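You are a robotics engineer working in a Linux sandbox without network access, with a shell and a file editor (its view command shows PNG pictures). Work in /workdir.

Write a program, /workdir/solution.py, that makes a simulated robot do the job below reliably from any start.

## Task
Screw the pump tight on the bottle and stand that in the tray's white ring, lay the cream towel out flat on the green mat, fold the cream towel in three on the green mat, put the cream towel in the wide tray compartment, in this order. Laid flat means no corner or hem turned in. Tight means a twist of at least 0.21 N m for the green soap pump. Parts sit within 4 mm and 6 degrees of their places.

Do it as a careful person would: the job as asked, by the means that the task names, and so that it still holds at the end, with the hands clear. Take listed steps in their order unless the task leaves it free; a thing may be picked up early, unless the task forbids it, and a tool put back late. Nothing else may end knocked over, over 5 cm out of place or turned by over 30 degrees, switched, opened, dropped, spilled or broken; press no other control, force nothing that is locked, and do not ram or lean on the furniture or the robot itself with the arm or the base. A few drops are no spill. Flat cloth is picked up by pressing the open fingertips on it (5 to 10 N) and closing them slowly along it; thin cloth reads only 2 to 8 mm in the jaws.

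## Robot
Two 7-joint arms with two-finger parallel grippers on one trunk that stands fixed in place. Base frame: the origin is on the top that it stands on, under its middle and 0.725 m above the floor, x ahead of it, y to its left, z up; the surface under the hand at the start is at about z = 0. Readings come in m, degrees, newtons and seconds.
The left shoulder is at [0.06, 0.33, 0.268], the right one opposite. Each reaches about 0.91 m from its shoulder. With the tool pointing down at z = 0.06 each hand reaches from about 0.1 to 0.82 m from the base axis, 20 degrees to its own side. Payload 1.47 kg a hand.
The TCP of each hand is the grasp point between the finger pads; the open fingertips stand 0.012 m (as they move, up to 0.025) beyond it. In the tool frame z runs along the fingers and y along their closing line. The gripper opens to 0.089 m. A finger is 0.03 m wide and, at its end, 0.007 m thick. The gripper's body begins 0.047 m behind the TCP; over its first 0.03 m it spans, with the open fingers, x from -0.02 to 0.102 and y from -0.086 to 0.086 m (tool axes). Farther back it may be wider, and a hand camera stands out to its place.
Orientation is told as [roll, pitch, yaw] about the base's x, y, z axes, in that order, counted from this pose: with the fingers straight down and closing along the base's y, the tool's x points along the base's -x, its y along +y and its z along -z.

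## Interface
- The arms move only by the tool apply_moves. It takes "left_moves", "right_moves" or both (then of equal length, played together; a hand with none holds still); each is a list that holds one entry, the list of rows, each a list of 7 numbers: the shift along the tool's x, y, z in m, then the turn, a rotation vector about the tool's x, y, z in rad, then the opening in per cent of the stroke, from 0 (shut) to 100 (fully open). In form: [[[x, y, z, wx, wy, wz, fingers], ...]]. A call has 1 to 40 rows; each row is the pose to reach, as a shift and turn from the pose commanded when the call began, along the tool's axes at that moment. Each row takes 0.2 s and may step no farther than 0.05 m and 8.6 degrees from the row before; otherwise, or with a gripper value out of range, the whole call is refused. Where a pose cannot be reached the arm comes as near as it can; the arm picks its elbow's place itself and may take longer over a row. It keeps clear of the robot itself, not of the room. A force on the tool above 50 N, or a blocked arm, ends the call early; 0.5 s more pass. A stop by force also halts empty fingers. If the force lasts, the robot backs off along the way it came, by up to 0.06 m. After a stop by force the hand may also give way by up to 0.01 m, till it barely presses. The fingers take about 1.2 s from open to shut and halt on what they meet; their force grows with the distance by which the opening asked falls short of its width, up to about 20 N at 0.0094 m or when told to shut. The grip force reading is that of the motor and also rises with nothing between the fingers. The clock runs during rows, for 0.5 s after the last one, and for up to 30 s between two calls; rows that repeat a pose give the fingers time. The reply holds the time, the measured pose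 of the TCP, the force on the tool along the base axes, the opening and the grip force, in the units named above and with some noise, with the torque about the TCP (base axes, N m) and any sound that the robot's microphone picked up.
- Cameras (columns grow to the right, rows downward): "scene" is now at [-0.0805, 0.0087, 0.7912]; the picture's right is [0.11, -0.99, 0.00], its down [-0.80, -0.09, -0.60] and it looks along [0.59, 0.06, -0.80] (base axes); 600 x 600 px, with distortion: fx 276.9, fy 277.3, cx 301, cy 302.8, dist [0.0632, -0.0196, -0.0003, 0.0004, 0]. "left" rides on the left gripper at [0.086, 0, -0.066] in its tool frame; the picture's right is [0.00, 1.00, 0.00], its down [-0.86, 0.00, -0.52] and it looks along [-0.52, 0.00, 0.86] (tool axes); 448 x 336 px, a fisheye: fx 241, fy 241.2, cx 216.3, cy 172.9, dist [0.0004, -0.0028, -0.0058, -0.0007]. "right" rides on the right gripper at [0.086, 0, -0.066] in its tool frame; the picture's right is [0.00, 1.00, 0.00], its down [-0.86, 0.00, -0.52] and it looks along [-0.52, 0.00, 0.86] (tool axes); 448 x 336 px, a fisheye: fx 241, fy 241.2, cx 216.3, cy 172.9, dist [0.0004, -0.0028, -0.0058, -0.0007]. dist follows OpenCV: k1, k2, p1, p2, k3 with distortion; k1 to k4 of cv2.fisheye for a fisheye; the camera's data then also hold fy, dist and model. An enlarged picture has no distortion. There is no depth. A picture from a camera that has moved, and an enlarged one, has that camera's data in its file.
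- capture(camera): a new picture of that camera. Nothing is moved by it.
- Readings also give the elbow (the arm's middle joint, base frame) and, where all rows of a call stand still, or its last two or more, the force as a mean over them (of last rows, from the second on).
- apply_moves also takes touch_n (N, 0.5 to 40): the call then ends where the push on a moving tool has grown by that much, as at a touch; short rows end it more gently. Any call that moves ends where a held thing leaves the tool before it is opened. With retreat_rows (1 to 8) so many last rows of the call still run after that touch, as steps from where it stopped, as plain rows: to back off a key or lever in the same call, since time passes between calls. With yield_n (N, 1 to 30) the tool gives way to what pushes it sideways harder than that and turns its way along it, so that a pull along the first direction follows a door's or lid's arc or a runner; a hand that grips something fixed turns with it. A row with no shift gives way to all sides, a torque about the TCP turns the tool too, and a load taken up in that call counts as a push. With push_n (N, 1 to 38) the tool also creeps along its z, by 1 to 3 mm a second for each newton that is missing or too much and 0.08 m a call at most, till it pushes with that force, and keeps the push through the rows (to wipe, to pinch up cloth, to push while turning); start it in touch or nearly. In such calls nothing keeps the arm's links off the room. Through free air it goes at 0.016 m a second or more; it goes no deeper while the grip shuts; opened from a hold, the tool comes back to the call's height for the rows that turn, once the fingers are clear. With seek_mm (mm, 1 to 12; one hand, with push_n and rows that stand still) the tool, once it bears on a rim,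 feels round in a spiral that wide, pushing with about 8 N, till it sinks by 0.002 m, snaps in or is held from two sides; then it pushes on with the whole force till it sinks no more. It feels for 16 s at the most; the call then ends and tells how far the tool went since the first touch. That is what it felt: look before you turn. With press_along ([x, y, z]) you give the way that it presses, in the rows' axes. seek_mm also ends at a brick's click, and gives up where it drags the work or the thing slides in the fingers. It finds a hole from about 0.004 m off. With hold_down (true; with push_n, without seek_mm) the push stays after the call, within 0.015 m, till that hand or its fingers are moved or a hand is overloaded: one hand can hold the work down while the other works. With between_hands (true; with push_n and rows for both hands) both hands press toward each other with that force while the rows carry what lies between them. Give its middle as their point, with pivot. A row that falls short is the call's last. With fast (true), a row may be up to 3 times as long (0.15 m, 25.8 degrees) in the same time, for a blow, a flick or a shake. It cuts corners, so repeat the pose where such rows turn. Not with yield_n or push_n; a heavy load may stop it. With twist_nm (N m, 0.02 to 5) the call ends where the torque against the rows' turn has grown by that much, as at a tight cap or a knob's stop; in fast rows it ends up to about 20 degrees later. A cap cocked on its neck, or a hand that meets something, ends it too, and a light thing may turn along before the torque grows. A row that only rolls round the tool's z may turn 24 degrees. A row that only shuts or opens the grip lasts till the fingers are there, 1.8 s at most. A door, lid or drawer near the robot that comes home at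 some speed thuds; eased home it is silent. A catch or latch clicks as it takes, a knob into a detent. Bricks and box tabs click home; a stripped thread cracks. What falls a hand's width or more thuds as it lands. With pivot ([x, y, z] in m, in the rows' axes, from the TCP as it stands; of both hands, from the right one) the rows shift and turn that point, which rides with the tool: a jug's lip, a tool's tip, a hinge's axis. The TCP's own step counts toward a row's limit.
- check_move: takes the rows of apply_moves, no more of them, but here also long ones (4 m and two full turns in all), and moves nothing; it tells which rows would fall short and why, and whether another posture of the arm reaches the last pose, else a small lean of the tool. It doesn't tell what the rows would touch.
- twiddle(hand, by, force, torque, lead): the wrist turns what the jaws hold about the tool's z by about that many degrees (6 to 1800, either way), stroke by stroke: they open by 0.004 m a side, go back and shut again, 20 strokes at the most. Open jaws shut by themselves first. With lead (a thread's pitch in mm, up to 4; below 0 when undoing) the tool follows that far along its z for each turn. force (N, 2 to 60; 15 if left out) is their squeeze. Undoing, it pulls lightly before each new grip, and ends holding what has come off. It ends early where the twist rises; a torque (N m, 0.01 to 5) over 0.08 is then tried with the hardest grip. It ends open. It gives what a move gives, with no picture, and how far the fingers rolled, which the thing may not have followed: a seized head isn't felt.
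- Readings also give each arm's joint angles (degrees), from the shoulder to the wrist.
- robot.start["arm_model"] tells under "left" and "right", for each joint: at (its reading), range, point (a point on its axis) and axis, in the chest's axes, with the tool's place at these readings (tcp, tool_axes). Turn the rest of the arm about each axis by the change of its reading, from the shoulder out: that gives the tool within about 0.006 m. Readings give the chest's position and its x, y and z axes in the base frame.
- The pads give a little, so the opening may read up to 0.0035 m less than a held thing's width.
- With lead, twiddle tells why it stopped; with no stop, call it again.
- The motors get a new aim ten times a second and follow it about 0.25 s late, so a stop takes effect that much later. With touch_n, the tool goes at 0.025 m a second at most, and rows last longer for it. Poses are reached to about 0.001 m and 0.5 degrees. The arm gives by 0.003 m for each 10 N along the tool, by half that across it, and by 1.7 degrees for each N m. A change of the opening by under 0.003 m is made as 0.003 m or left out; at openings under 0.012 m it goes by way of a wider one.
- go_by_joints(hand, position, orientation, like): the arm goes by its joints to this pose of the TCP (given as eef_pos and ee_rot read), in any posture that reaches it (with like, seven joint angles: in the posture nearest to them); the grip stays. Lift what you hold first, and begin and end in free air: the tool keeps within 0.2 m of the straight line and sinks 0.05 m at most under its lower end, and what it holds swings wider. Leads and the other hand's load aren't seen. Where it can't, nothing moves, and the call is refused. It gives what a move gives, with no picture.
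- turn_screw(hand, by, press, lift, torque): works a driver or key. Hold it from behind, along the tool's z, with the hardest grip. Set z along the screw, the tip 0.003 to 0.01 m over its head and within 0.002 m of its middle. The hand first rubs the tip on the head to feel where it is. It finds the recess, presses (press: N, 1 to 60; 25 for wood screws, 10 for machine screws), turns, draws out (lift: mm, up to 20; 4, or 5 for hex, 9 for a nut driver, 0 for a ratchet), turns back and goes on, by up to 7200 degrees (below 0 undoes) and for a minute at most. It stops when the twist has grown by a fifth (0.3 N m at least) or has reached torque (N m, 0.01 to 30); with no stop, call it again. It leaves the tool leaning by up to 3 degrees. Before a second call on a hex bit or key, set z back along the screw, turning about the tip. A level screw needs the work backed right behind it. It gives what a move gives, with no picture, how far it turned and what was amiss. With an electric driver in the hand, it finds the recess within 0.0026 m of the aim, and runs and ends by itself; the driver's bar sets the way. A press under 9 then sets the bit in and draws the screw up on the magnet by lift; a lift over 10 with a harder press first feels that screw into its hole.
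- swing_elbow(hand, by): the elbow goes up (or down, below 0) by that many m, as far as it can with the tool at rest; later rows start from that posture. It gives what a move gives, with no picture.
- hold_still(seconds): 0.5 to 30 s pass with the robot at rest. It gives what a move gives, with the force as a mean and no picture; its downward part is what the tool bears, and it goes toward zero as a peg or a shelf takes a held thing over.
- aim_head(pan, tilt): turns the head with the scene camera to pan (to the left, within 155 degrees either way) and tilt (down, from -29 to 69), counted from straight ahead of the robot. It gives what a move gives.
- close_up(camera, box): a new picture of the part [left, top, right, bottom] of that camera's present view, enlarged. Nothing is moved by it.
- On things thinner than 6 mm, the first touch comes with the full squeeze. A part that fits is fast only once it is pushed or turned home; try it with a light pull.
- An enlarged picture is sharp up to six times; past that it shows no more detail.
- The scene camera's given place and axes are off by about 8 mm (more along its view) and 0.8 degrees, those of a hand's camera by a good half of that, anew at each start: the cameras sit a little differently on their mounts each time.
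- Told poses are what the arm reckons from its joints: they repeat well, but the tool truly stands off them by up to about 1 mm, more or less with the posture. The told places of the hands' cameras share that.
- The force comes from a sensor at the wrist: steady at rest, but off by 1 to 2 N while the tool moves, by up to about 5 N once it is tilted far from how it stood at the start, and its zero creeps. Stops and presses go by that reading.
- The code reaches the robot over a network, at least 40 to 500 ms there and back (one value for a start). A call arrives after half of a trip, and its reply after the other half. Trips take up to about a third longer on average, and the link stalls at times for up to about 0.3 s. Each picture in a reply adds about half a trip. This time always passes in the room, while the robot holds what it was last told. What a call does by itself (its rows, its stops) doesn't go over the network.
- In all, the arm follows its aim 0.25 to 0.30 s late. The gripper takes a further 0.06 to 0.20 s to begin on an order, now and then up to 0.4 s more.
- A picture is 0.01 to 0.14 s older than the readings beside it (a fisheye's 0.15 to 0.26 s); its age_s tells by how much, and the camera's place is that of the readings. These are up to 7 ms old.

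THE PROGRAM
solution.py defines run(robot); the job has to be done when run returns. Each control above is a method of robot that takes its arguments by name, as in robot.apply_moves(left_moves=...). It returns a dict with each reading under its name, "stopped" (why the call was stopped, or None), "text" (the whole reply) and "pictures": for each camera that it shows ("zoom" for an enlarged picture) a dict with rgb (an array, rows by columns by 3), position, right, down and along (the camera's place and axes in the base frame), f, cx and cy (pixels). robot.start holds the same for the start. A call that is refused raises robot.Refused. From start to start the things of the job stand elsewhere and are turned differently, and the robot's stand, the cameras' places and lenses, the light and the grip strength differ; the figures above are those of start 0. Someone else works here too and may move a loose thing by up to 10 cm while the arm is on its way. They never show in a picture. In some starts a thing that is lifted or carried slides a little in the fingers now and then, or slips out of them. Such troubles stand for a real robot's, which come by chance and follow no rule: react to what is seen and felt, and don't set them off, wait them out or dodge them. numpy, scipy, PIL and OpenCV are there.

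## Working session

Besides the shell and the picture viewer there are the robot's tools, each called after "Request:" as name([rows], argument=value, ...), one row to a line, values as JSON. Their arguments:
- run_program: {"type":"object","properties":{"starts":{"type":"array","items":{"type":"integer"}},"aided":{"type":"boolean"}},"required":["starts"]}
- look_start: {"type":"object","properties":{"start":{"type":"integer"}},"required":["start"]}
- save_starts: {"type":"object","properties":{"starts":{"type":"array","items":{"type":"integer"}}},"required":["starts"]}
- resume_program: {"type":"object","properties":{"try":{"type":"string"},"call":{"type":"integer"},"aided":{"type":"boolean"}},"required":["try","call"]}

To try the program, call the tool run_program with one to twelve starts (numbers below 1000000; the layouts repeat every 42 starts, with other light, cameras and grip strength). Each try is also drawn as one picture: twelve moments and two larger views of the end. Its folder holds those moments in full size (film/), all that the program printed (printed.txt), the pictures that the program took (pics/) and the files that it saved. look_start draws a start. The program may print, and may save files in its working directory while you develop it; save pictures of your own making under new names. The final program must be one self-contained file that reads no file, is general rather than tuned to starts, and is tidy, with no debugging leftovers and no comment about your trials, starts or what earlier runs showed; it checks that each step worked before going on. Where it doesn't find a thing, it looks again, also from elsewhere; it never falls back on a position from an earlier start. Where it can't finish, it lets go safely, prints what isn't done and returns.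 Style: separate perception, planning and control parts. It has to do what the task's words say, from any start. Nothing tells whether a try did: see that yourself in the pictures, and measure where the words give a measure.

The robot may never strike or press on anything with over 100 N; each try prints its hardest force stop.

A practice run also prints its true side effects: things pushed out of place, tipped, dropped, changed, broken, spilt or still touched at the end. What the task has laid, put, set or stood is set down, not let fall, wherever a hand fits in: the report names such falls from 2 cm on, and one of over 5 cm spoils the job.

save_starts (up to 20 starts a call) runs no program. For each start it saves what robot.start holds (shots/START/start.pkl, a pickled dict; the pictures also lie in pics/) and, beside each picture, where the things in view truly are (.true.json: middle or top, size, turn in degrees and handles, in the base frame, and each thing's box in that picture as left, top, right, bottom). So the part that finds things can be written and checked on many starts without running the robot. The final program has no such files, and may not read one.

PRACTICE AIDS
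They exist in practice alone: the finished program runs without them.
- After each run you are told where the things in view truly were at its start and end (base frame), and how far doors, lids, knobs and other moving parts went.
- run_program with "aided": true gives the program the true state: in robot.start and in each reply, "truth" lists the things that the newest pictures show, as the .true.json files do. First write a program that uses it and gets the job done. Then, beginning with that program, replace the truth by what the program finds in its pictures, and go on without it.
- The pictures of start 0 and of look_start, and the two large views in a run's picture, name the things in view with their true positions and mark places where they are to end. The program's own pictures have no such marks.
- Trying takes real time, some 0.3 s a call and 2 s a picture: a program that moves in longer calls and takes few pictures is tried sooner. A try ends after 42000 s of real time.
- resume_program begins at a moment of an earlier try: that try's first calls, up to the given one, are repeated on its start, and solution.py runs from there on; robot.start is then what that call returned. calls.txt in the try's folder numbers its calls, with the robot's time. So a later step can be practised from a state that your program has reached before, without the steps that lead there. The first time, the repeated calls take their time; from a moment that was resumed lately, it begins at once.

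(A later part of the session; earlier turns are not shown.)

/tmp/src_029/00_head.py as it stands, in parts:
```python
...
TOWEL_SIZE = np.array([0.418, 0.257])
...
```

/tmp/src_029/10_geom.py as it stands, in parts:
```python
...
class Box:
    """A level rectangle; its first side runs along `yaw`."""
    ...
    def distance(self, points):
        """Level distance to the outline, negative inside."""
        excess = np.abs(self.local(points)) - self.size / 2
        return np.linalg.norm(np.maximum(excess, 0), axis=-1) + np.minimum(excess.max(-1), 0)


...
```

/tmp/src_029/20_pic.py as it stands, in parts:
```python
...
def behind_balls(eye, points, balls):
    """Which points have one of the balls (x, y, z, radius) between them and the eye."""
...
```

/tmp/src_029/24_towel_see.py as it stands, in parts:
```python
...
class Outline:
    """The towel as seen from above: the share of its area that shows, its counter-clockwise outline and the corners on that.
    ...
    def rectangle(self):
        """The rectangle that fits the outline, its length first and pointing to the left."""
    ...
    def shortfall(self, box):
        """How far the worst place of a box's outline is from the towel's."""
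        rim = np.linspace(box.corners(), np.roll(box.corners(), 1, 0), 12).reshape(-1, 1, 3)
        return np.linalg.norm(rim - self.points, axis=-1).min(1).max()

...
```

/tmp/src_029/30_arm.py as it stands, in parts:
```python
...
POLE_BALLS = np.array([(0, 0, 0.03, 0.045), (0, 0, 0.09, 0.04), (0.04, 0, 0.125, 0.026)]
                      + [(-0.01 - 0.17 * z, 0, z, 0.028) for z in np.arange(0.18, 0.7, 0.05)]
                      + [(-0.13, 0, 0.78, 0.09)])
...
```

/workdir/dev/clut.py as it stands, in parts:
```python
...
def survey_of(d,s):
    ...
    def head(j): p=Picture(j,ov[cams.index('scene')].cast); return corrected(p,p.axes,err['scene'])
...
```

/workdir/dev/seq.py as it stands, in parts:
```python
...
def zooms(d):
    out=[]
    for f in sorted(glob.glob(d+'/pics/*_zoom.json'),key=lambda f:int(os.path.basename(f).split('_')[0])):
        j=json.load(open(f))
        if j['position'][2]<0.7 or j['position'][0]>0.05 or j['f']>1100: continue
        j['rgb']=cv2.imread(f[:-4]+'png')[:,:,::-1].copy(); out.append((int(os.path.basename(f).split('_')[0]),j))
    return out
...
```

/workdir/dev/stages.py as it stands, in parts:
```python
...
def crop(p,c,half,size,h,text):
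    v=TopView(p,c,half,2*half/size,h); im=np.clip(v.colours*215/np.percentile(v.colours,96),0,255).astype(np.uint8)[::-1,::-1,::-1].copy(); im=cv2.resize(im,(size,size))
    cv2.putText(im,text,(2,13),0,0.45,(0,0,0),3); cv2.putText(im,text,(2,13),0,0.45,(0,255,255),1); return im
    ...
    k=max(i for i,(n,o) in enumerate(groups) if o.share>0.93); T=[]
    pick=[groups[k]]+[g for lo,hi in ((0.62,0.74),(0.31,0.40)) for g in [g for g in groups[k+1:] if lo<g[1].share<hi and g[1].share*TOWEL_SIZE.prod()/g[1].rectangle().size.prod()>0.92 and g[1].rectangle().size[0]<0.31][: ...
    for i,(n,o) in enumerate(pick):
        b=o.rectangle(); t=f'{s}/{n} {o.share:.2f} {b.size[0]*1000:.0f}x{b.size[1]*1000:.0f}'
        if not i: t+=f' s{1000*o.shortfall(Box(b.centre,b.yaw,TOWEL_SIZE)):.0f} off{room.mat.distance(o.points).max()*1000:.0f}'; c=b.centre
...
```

Request:
run_program(starts=[383,389,395,396,397,404,405,409,412,414,417,419])

```text
start 383: the program ran to its end; ended at 629 s after 302 calls; force stops 0; side effects: none; picture: runs/030_start383/film.png
truly, at the start (base frame, m): washstand tray middle [0.499, -0.154, 0.01], turned -122.0 degrees; ribbed bottle middle [0.545, -0.212, 0.051], turned -122.0 degrees; green soap pump middle [0.438, -0.142, 0.02], turned 155.0 degrees; cream towel middle [0.117, -0.089, 0.018], its own corners [[0.158, -0.198, 0.006], [0.208, -0.107, 0.027], [0.245, 0.015, 0.005], [0.11, -0.172, 0.063]], 33% lying open; green mat top [0.18, -0.015, 0.0], turned 0.0 degrees; wide tray compartment top [0.481, -0.183, 0.005], turned -122.0 degrees; green soap pump head middle [0.405, -0.198, 0.018], slid to -0.0 (shut 0.0, open 0.009)
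truly, at the end (base frame, m): washstand tray middle [0.535, -0.164, 0.01], turned -101.0 degrees; ribbed bottle middle [0.485, -0.059, 0.051], turned -14.0 degrees; green soap pump middle [0.485, -0.059, 0.059], turned -40.0 degrees; cream towel middle [0.518, -0.184, 0.02], its own corners [[0.646, -0.178, 0.024], [0.406, -0.114, 0.031], [0.393, -0.233, 0.022], [0.633, -0.272, 0.009]], 32% lying open; green mat top [0.18, -0.015, 0.0], turned 0.0 degrees; wide tray compartment top [0.528, -0.199, 0.005], turned -101.0 degrees
truly, parts that move: green soap pump head slides from 0 (shut) to 9 (open) mm: -0 at the start, -0 to -0 on the way, -0 at the end

start 389: the program ran to its end; ended at 639 s after 307 calls; force stops 0; side effects: none; picture: runs/030_start389/film.png
truly, at the start (base frame, m): washstand tray middle [0.227, 0.002, 0.01], turned 171.0 degrees; ribbed bottle middle [0.191, -0.063, 0.051], turned 171.0 degrees; green soap pump middle [0.214, 0.063, 0.02], turned 88.0 degrees; cream towel middle [0.595, 0.026, 0.019], its own corners [[0.595, 0.136, 0.006], [0.522, 0.061, 0.005], [0.444, -0.04, 0.005], [0.62, 0.104, 0.055]], 31% lying open; green mat top [0.52, 0.015, 0.0], turned -180.0 degrees; wide tray compartment top [0.193, 0.008, 0.005], turned 171.0 degrees; blank module middle [0.792, 0.115, 0.016], turned -177.0 degrees; socket guard middle [0.87, 0.19, 0.011], turned 165.0 degrees; red switch module middle [0.848, 0.115, 0.018], turned 178.0 degrees
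truly, at the end (base frame, m): washstand tray middle [0.227, 0.002, 0.01], turned 171.0 degrees; ribbed bottle middle [0.331, 0.055, 0.051], turned 98.0 degrees; green soap pump middle [0.331, 0.055, 0.059], turned -139.0 degrees; cream towel middle [0.196, 0.011, 0.016], its own corners [[0.294, 0.106, 0.025], [0.223, -0.137, 0.02], [0.116, -0.101, 0.016], [0.168, 0.15, 0.021]], 36% lying open; green mat top [0.52, 0.015, 0.0], turned -180.0 degrees; wide tray compartment top [0.193, 0.007, 0.005], turned 171.0 degrees
truly, parts that move: green soap pump head slides from 0 (shut) to 9 (open) mm: -0 at the start, -0 to -0 on the way, -0 at the end

start 395: the program ran to its end; ended at 658 s after 298 calls; force stops 0; side effects: none; picture: runs/030_start395/film.png
truly, at the start (base frame, m): washstand tray middle [0.451, -0.164, 0.01], turned -116.0 degrees; ribbed bottle middle [0.502, -0.217, 0.051], turned -116.0 degrees; green soap pump middle [0.388, -0.158, 0.02], turned 160.0 degrees; cream towel middle [0.16, -0.026, 0.017], its own corners [[0.199, -0.133, 0.005], [0.265, -0.007, 0.003], [0.288, 0.082, 0.004], [0.163, -0.113, 0.055]], 33% lying open; green mat top [0.18, -0.015, 0.0], turned 0.0 degrees; wide tray compartment top [0.435, -0.195, 0.005], turned -116.0 degrees; green soap pump head middle [0.361, -0.217, 0.018], slid to -0.0 (shut 0.0, open 0.009)
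truly, at the end (base frame, m): washstand tray middle [0.488, -0.16, 0.01], turned -106.0 degrees; ribbed bottle middle [0.446, -0.052, 0.051], turned -150.0 degrees; green soap pump middle [0.446, -0.052, 0.059], turned 52.0 degrees; cream towel middle [0.48, -0.191, 0.016], its own corners [[0.615, -0.173, 0.016], [0.368, -0.099, 0.018], [0.345, -0.224, 0.032], [0.59, -0.286, 0.026]], 34% lying open; green mat top [0.18, -0.015, 0.0], turned 0.0 degrees; wide tray compartment top [0.478, -0.194, 0.005], turned -106.0 degrees
truly, parts that move: green soap pump head slides from 0 (shut) to 9 (open) mm: -0 at the start, -0 to -0 on the way, -0 at the end

start 396: the program ran to its end; ended at 629 s after 266 calls; force stops 0; side effects: none; picture: runs/030_start396/film.png
truly, at the start (base frame, m): washstand tray middle [0.494, -0.329, 0.01], turned 58.0 degrees; ribbed bottle middle [0.447, -0.271, 0.051], turned 58.0 degrees; green soap pump middle [0.555, -0.34, 0.02], turned -25.0 degrees; cream towel middle [0.387, 0.004, 0.019], its own corners [[0.271, 0.008, 0.006], [0.343, -0.062, 0.004], [0.456, -0.145, 0.007], [0.309, 0.035, 0.055]], 31% lying open; green mat top [0.385, 0.02, 0.0], turned -90.0 degrees; wide tray compartment top [0.512, -0.299, 0.005], turned 58.0 degrees; green soap pump head middle [0.588, -0.284, 0.018], slid to -0.0 (shut 0.0, open 0.009); blank module middle [0.285, 0.292, 0.016], turned -87.0 degrees; blue barred rocker middle [0.375, 0.333, 0.021], turned -90.0 degrees; red switch module middle [0.285, 0.348, 0.018], turned -92.0 degrees; red barred rocker middle [0.375, 0.385, 0.021], turned -90.0 degrees
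truly, at the end (base frame, m): washstand tray middle [0.494, -0.329, 0.01], turned 58.0 degrees; ribbed bottle middle [0.505, -0.444, 0.051], turned 40.0 degrees; green soap pump middle [0.505, -0.444, 0.059], turned -161.0 degrees; cream towel middle [0.514, -0.307, 0.016], its own corners [[0.371, -0.307, 0.039], [0.592, -0.428, 0.034], [0.653, -0.317, 0.017], [0.428, -0.196, 0.018]], 35% lying open; green mat top [0.385, 0.02, 0.0], turned -90.0 degrees; wide tray compartment top [0.512, -0.299, 0.005], turned 58.0 degrees
truly, parts that move: green soap pump head slides from 0 (shut) to 9 (open) mm: -0 at the start, -0 to -0 on the way, -0 at the end

start 397: the program ran to its end; ended at 994 s after 486 calls; force stops 0; side effects: none; picture: runs/030_start397/film.png
truly, at the start (base frame, m): washstand tray middle [0.454, -0.147, 0.01], turned -50.0 degrees; ribbed bottle middle [0.524, -0.121, 0.051], turned -50.0 degrees; green soap pump middle [0.424, -0.202, 0.02], turned -134.0 degrees; cream towel middle [0.159, -0.052, 0.018], its own corners [[0.226, -0.145, 0.006], [0.239, -0.048, 0.005], [0.245, 0.087, 0.005], [0.18, -0.138, 0.06]], 32% lying open; green mat top [0.18, -0.015, 0.0], turned 0.0 degrees; wide tray compartment top [0.477, -0.174, 0.005], turned -50.0 degrees; green soap pump head middle [0.466, -0.25, 0.018], slid to -0.0 (shut 0.0, open 0.009)
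truly, at the end (base frame, m): washstand tray middle [0.492, -0.159, 0.01], turned -29.0 degrees; ribbed bottle middle [0.525, -0.119, 0.051], turned 48.0 degrees; green soap pump middle [0.525, -0.119, 0.059], turned -167.0 degrees; cream towel middle [0.222, -0.1, 0.013], its own corners [[0.406, -0.185, 0.023], [0.292, -0.126, 0.003], [0.201, 0.01, 0.018], [0.135, 0.087, 0.015]], 49% lying open; green mat top [0.18, -0.015, 0.0], turned 0.0 degrees; wide tray compartment top [0.522, -0.176, 0.005], turned -29.0 degrees; green soap pump head middle [0.523, -0.125, 0.123], slid to -0.0 (shut 0.0, open 0.009)
truly, parts that move: green soap pump head slides from 0 (shut) to 9 (open) mm: -0 at the start, -0 to -0 on the way, -0 at the end
trying the pump again: stopped (left hand): the held thing left the tool; the commanded pose is now the measured one
giving up: the ring is nowhere to be seen; not done: standing the bottle in the ring, laying the towel flat, folding it in three, putting it in the tray

start 404: the program ran to its end; ended at 698 s after 321 calls; force stops 0; side effects: none; picture: runs/030_start404/film.png
truly, at the start (base frame, m): washstand tray middle [0.476, -0.333, 0.01], turned -163.0 degrees; ribbed bottle middle [0.473, -0.407, 0.051], turned -163.0 degrees; green soap pump middle [0.438, -0.284, 0.02], turned 114.0 degrees; cream towel middle [0.354, 0.087, 0.019], its own corners [[0.244, 0.095, 0.006], [0.314, 0.015, 0.006], [0.42, -0.064, 0.005], [0.274, 0.112, 0.057]], 32% lying open; green mat top [0.385, 0.02, 0.0], turned -90.0 degrees; wide tray compartment top [0.443, -0.343, 0.005], turned -163.0 degrees; green soap pump head middle [0.377, -0.304, 0.018], slid to -0.0 (shut 0.0, open 0.009); blank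 module middle [0.285, 0.292, 0.016], turned -87.0 degrees; blue barred rocker middle [0.375, 0.333, 0.021], turned -90.0 degrees
truly, at the end (base frame, m): washstand tray middle [0.476, -0.333, 0.01], turned -163.0 degrees; ribbed bottle middle [0.545, -0.239, 0.051], turned 162.0 degrees; green soap pump middle [0.545, -0.239, 0.059], turned 0.0 degrees; cream towel middle [0.435, -0.34, 0.018], its own corners [[0.54, -0.437, 0.028], [0.46, -0.207, 0.021], [0.392, -0.226, 0.022], [0.504, -0.444, 0.021]], 34% lying open; green mat top [0.385, 0.02, 0.0], turned -90.0 degrees; wide tray compartment top [0.443, -0.343, 0.005], turned -163.0 degrees
truly, parts that move: green soap pump head slides from 0 (shut) to 9 (open) mm: -0 at the start, -0 to -0 on the way, -0 at the end

start 405: the program ran to its end; ended at 640 s after 275 calls; force stops 0; side effects: none; picture: runs/030_start405/film.png
truly, at the start (base frame, m): washstand tray middle [0.482, -0.136, 0.01], turned -30.0 degrees; ribbed bottle middle [0.539, -0.088, 0.051], turned -30.0 degrees; green soap pump middle [0.472, -0.198, 0.02], turned -114.0 degrees; cream towel middle [0.17, -0.042, 0.019], its own corners [[0.231, -0.134, 0.003], [0.245, -0.036, 0.004], [0.253, 0.098, 0.005], [0.194, -0.126, 0.059]], 31% lying open; green mat top [0.18, -0.015, 0.0], turned 0.0 degrees; wide tray compartment top [0.512, -0.154, 0.005], turned -30.0 degrees; green soap pump head middle [0.528, -0.229, 0.018], slid to -0.0 (shut 0.0, open 0.009)
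truly, at the end (base frame, m): washstand tray middle [0.523, -0.126, 0.01], turned -10.0 degrees; ribbed bottle middle [0.421, -0.178, 0.051], turned 155.0 degrees; green soap pump middle [0.421, -0.178, 0.059], turned -80.0 degrees; cream towel middle [0.554, -0.122, 0.015], its own corners [[0.476, -0.009, 0.025], [0.487, -0.264, 0.01], [0.597, -0.253, 0.016], [0.628, 0.001, 0.019]], 38% lying open; green mat top [0.18, -0.015, 0.0], turned 0.0 degrees; wide tray compartment top [0.558, -0.132, 0.005], turned -10.0 degrees
truly, parts that move: green soap pump head slides from 0 (shut) to 9 (open) mm: -0 at the start, -0 to -0 on the way, -0 at the end

start 409: the program ran to its end; ended at 755 s after 341 calls; force stops 0; side effects: none; picture: runs/030_start409/film.png
truly, at the start (base frame, m): washstand tray middle [0.543, -0.21, 0.01], turned -137.0 degrees; ribbed bottle middle [0.573, -0.278, 0.051], turned -137.0 degrees; green soap pump middle [0.487, -0.183, 0.02], turned 140.0 degrees; cream towel middle [0.328, 0.125, 0.018], its own corners [[0.25, 0.043, 0.006], [0.356, 0.049, 0.007], [0.482, 0.063, 0.004], [0.258, 0.082, 0.056]], 31% lying open; green mat top [0.385, 0.12, 0.0], turned -90.0 degrees; wide tray compartment top [0.518, -0.234, 0.005], turned -137.0 degrees; green soap pump head middle [0.441, -0.228, 0.018], slid to -0.0 (shut 0.0, open 0.009); blue barred rocker middle [0.375, 0.433, 0.021], turned -90.0 degrees; blank module middle [0.285, 0.392, 0.016], turned -87.0 degrees; red switch module middle [0.285, 0.448, 0.018], turned -92.0 degrees; red barred rocker middle [0.375, 0.485, 0.021], turned -90.0 degrees; rocker board middle [0.375, 0.485, 0.011], turned -90.0 degrees
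truly, at the end (base frame, m): washstand tray middle [0.543, -0.21, 0.01], turned -137.0 degrees; ribbed bottle middle [0.563, -0.096, 0.051], turned 31.0 degrees; green soap pump middle [0.563, -0.096, 0.059], turned -118.0 degrees; cream towel middle [0.531, -0.231, 0.017], its own corners [[0.55, -0.366, 0.03], [0.406, -0.166, 0.031], [0.495, -0.095, 0.02], [0.633, -0.303, 0.036]], 34% lying open; green mat top [0.385, 0.12, 0.0], turned -90.0 degrees; wide tray compartment top [0.518, -0.234, 0.005], turned -137.0 degrees
truly, parts that move: green soap pump head slides from 0 (shut) to 9 (open) mm: -0 at the start, -0 to -0 on the way, -0 at the end
trying the towel again: stopped in row 24 (right hand): the held thing left the tool; the commanded pose is now the measured one

start 412: the program ran to its end; ended at 554 s after 248 calls; force stops 0; side effects: none; picture: runs/030_start412/film.png
truly, at the start (base frame, m): washstand tray middle [0.498, -0.314, 0.01], turned -8.0 degrees; ribbed bottle middle [0.533, -0.248, 0.051], turned -8.0 degrees; green soap pump middle [0.512, -0.375, 0.02], turned -92.0 degrees; cream towel middle [0.383, 0.11, 0.019], its own corners [[0.276, 0.071, 0.005], [0.37, 0.016, 0.018], [0.503, -0.005, 0.006], [0.299, 0.103, 0.053]], 32% lying open; green mat top [0.385, 0.02, 0.0], turned -90.0 degrees; wide tray compartment top [0.532, -0.319, 0.005], turned -8.0 degrees; green soap pump head middle [0.576, -0.382, 0.018], slid to -0.0 (shut 0.0, open 0.009); blue barred rocker middle [0.375, 0.333, 0.021], turned -90.0 degrees; blank module middle [0.285, 0.292, 0.016], turned -87.0 degrees; red barred rocker middle [0.375, 0.385, 0.021], turned -90.0 degrees; red switch module middle [0.285,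 0.348, 0.018], turned -92.0 degrees; rocker board middle [0.375, 0.385, 0.011], turned -90.0 degrees
truly, at the end (base frame, m): washstand tray middle [0.498, -0.314, 0.01], turned -8.0 degrees; ribbed bottle middle [0.395, -0.368, 0.051], turned -44.0 degrees; green soap pump middle [0.395, -0.368, 0.059], turned 160.0 degrees; cream towel middle [0.546, -0.315, 0.016], its own corners [[0.59, -0.449, 0.019], [0.607, -0.196, 0.027], [0.478, -0.191, 0.033], [0.476, -0.443, 0.028]], 34% lying open; green mat top [0.385, 0.02, 0.0], turned -90.0 degrees; wide tray compartment top [0.532, -0.319, 0.005], turned -8.0 degrees
truly, parts that move: green soap pump head slides from 0 (shut) to 9 (open) mm: -0 at the start, -0 to -0 on the way, -0 at the end

start 414: the program ran to its end; ended at 932 s after 410 calls; force stops 0; side effects: none; picture: runs/030_start414/film.png
truly, at the start (base frame, m): washstand tray middle [0.476, -0.102, 0.01], turned 32.0 degrees; ribbed bottle middle [0.461, -0.029, 0.051], turned 32.0 degrees; green soap pump middle [0.526, -0.139, 0.02], turned -52.0 degrees; cream towel middle [0.159, 0.005, 0.018], its own corners [[0.242, -0.078, 0.008], [0.238, 0.023, 0.006], [0.228, 0.155, 0.003], [0.197, -0.071, 0.054]], 32% lying open; green mat top [0.18, -0.015, 0.0], turned 0.0 degrees; wide tray compartment top [0.506, -0.084, 0.005], turned 32.0 degrees; green soap pump head middle [0.58, -0.104, 0.018], slid to -0.0 (shut 0.0, open 0.009)
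truly, at the end (base frame, m): washstand tray middle [0.515, -0.098, 0.01], turned 11.0 degrees; ribbed bottle middle [0.438, -0.185, 0.051], turned 52.0 degrees; green soap pump middle [0.438, -0.185, 0.059], turned -120.0 degrees; cream towel middle [0.551, -0.097, 0.016], its own corners [[0.632, -0.207, 0.02], [0.58, 0.042, 0.017], [0.462, 0.014, 0.033], [0.522, -0.234, 0.029]], 35% lying open; green mat top [0.18, -0.015, 0.0], turned 0.0 degrees; wide tray compartment top [0.549, -0.092, 0.005], turned 11.0 degrees
truly, parts that move: green soap pump head slides from 0 (shut) to 9 (open) mm: -0 at the start, -0 to -0 on the way, -0 at the end

start 417: the program ran to its end; ended at 656 s after 307 calls; force stops 0; side effects: none; picture: runs/030_start417/film.png
truly, at the start (base frame, m): washstand tray middle [0.369, -0.32, 0.01], turned -178.0 degrees; ribbed bottle middle [0.346, -0.391, 0.051], turned -178.0 degrees; green soap pump middle [0.344, -0.263, 0.02], turned 99.0 degrees; cream towel middle [0.372, 0.09, 0.019], its own corners [[0.26, 0.087, 0.005], [0.339, 0.011, 0.006], [0.459, -0.05, 0.004], [0.289, 0.11, 0.057]], 31% lying open; green mat top [0.385, 0.02, 0.0], turned -90.0 degrees; wide tray compartment top [0.334, -0.321, 0.005], turned -178.0 degrees; green soap pump head middle [0.28, -0.266, 0.018], slid to -0.0 (shut 0.0, open 0.009); blue barred rocker middle [0.375, 0.333, 0.021], turned -90.0 degrees; blank module middle [0.285, 0.292, 0.016], turned -87.0 degrees
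truly, at the end (base frame, m): washstand tray middle [0.369, -0.32, 0.01], turned -178.0 degrees; ribbed bottle middle [0.459, -0.248, 0.051], turned 45.0 degrees; green soap pump middle [0.459, -0.248, 0.059], turned -119.0 degrees; cream towel middle [0.342, -0.317, 0.017], its own corners [[0.414, -0.438, 0.02], [0.376, -0.187, 0.031], [0.258, -0.2, 0.032], [0.296, -0.453, 0.032]], 34% lying open; green mat top [0.385, 0.02, 0.0], turned -90.0 degrees; wide tray compartment top [0.334, -0.321, 0.005], turned -178.0 degrees
truly, parts that move: green soap pump head slides from 0 (shut) to 9 (open) mm: -0 at the start, -0 to -0 on the way, -0 at the end

start 419: the program ran to its end; ended at 590 s after 283 calls; force stops 0; side effects: none; picture: runs/030_start419/film.png
truly, at the start (base frame, m): washstand tray middle [0.505, 0.042, 0.01], turned -17.0 degrees; ribbed bottle middle [0.55, 0.102, 0.051], turned -17.0 degrees; green soap pump middle [0.51, -0.02, 0.02], turned -100.0 degrees; cream towel middle [0.162, -0.044, 0.018], its own corners [[0.228, -0.142, 0.005], [0.258, -0.032, 0.023], [0.257, 0.097, 0.004], [0.188, -0.126, 0.054]], 32% lying open; green mat top [0.18, -0.015, 0.0], turned 0.0 degrees; wide tray compartment top [0.539, 0.032, 0.005], turned -17.0 degrees; green soap pump head middle [0.572, -0.037, 0.018], slid to -0.0 (shut 0.0, open 0.009)
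truly, at the end (base frame, m): washstand tray middle [0.539, 0.055, 0.01], turned -6.0 degrees; ribbed bottle middle [0.439, -0.005, 0.051], turned 113.0 degrees; green soap pump middle [0.439, -0.005, 0.059], turned -30.0 degrees; cream towel middle [0.568, 0.049, 0.017], its own corners [[0.64, -0.064, 0.012], [0.636, 0.183, 0.009], [0.526, 0.175, 0.029], [0.505, -0.077, 0.031]], 35% lying open; green mat top [0.18, -0.015, 0.0], turned 0.0 degrees; wide tray compartment top [0.574, 0.052, 0.005], turned -6.0 degrees
truly, parts that move: green soap pump head slides from 0 (shut) to 9 (open) mm: -0 at the start, -0 to -0 on the way, -0 at the end
```

```bash
cd /workdir; python3 - <<'E'
s=open('/workdir/dev/stages.py').read()
s=s.replace("for i,(n,o) in enumerate(groups[k:k+3]):","pick=[groups[k]]+[g for lo,hi in ((0.62,0.74),(0.31,0.40)) for g in [g for g in groups[k+1:] if lo<g[1].share<hi and g[1].share*TOWEL_SIZE.prod()/g[1].rectangle().size.prod()>0.92 and g[1].rectangle().size[0]<0.31][:1]]\n    for i,(n,o) in enumerate(pick):")
open('/workdir/dev/stages.py','w').write(s)
E
export OMP_NUM_THREADS=1; (python3 dev/stages.py 030 /tmp/s1.png 383 389 395 396; python3 dev/stages.py 030 /tmp/s3.png 414 417 419) & python3 dev/stages.py 030 /tmp/s2.png 404 405 409 412; wait
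```

```text
404 shares 0.33 0.37 0.42 0.90 0.75 0.95 0.99 0.82 0.96 1.00 0.69 0.54 0.36 0.19
383 shares 0.32 0.35 0.47 0.40 0.90 0.98 0.66 0.33
405 shares 0.31 0.38 0.44 0.83 0.54 0.99 1.07 0.68 0.36
389 shares 0.35 0.46 0.64 1.00 0.70 0.79 0.36 0.22
395 shares 0.33 0.32 0.52 0.34 0.90 0.95 0.63 0.99 0.67 0.36
409 shares 0.31 0.42 0.53 0.21 0.04 0.28 0.29 0.37 0.45 0.60 0.71 0.98 0.66 0.36
396 shares 0.32 0.36 0.62 0.40 0.97 0.97 1.00 0.69 0.35
412 shares 0.33 0.40 0.58 0.47 0.90 0.99 0.69 0.35
414 shares 0.33 0.48 0.48 0.44 0.28 0.39 0.25 0.33 0.40 0.38 0.35 0.60 0.99 0.68 0.35
417 shares 0.32 0.49 0.53 0.82 1.00 0.69 0.36
419 shares 0.33 0.44 0.57 0.49 0.89 1.00 0.68 0.35
```

View /workdir/runs/030_start397/film.png

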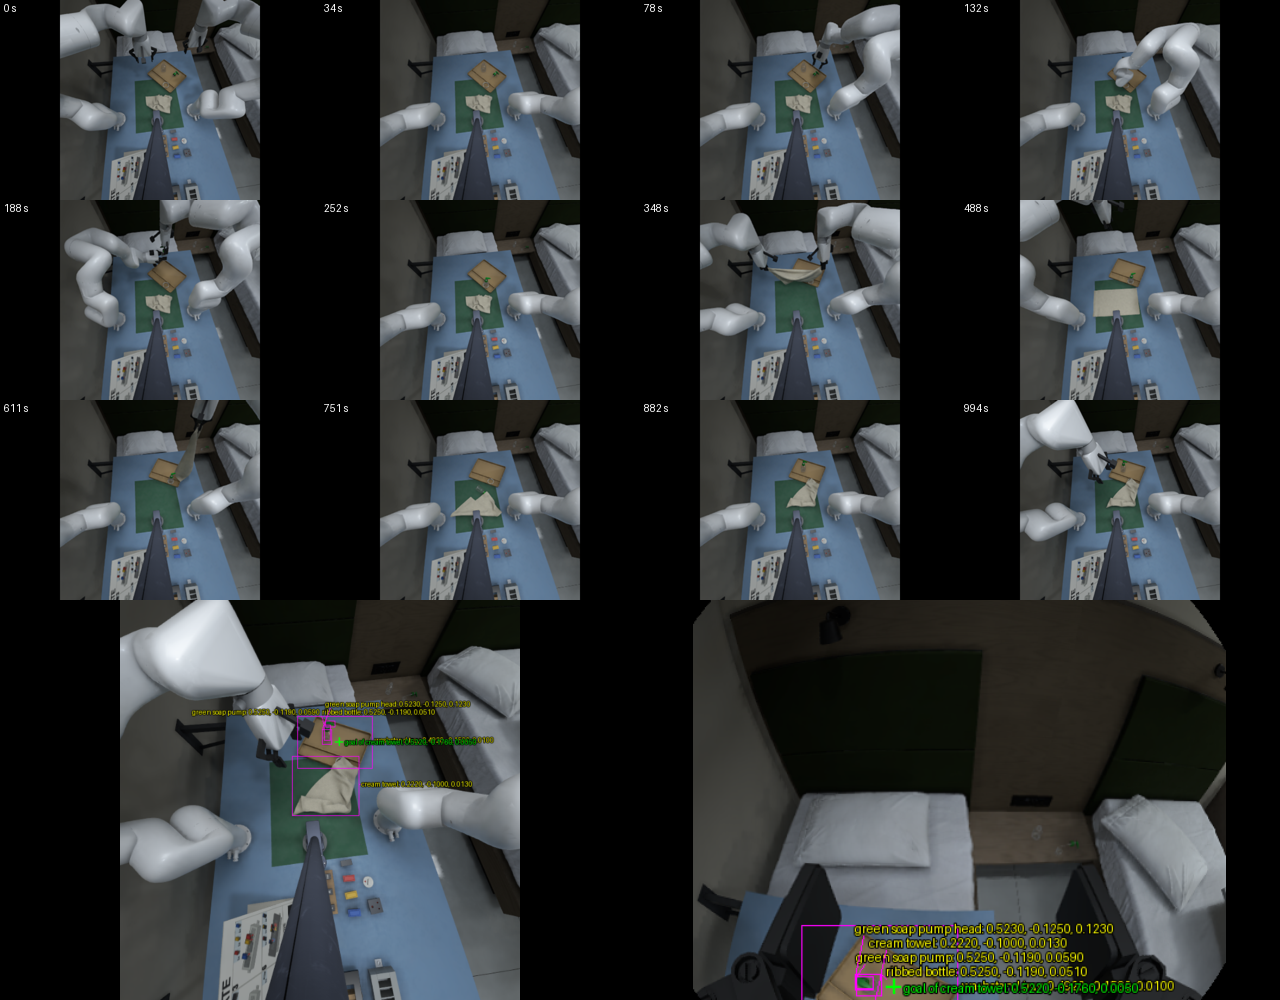

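```bash
cd /workdir; cat > /tmp/v.py <<'E'
s_=open('/workdir/dev/stages.py').read(); exec(s_[:s_.index("rows=[]")])
s=397; d=f'/workdir/runs/030_start{s}'; room,ov,head,cams=survey_of(d,s); T=[]
for n,j in zooms(d):
    o=Outline(head(j),room.mat.centre,0.004,lambda P:behind_balls(head(j).position,P,(POLE_BALLS+[0,0,0,0.012])[:-2]),lambda P:room.mat.distance(P)<0.02)
    t=f'{n} {o.share:.2f}'
    if o.share>0.85: b=o.rectangle(); t+=f' s{1000*o.shortfall(Box(b.centre,b.yaw,TOWEL_SIZE)):.0f} x{b.centre[0]:.3f} y{b.centre[1]:.3f} {b.yaw:.0f}'
    T.append(crop(head(j),np.array([0.26,-0.05,0]),0.31,300,0.004,t))
cols=5; T+=[np.zeros_like(T[0])]*(-len(T)%cols)
cv2.imwrite('/tmp/q.png',np.vstack([np.hstack(T[i:i+cols]) for i in range(0,len(T),cols)]))
E
python3 /tmp/v.py
```

```text
(no output)
```

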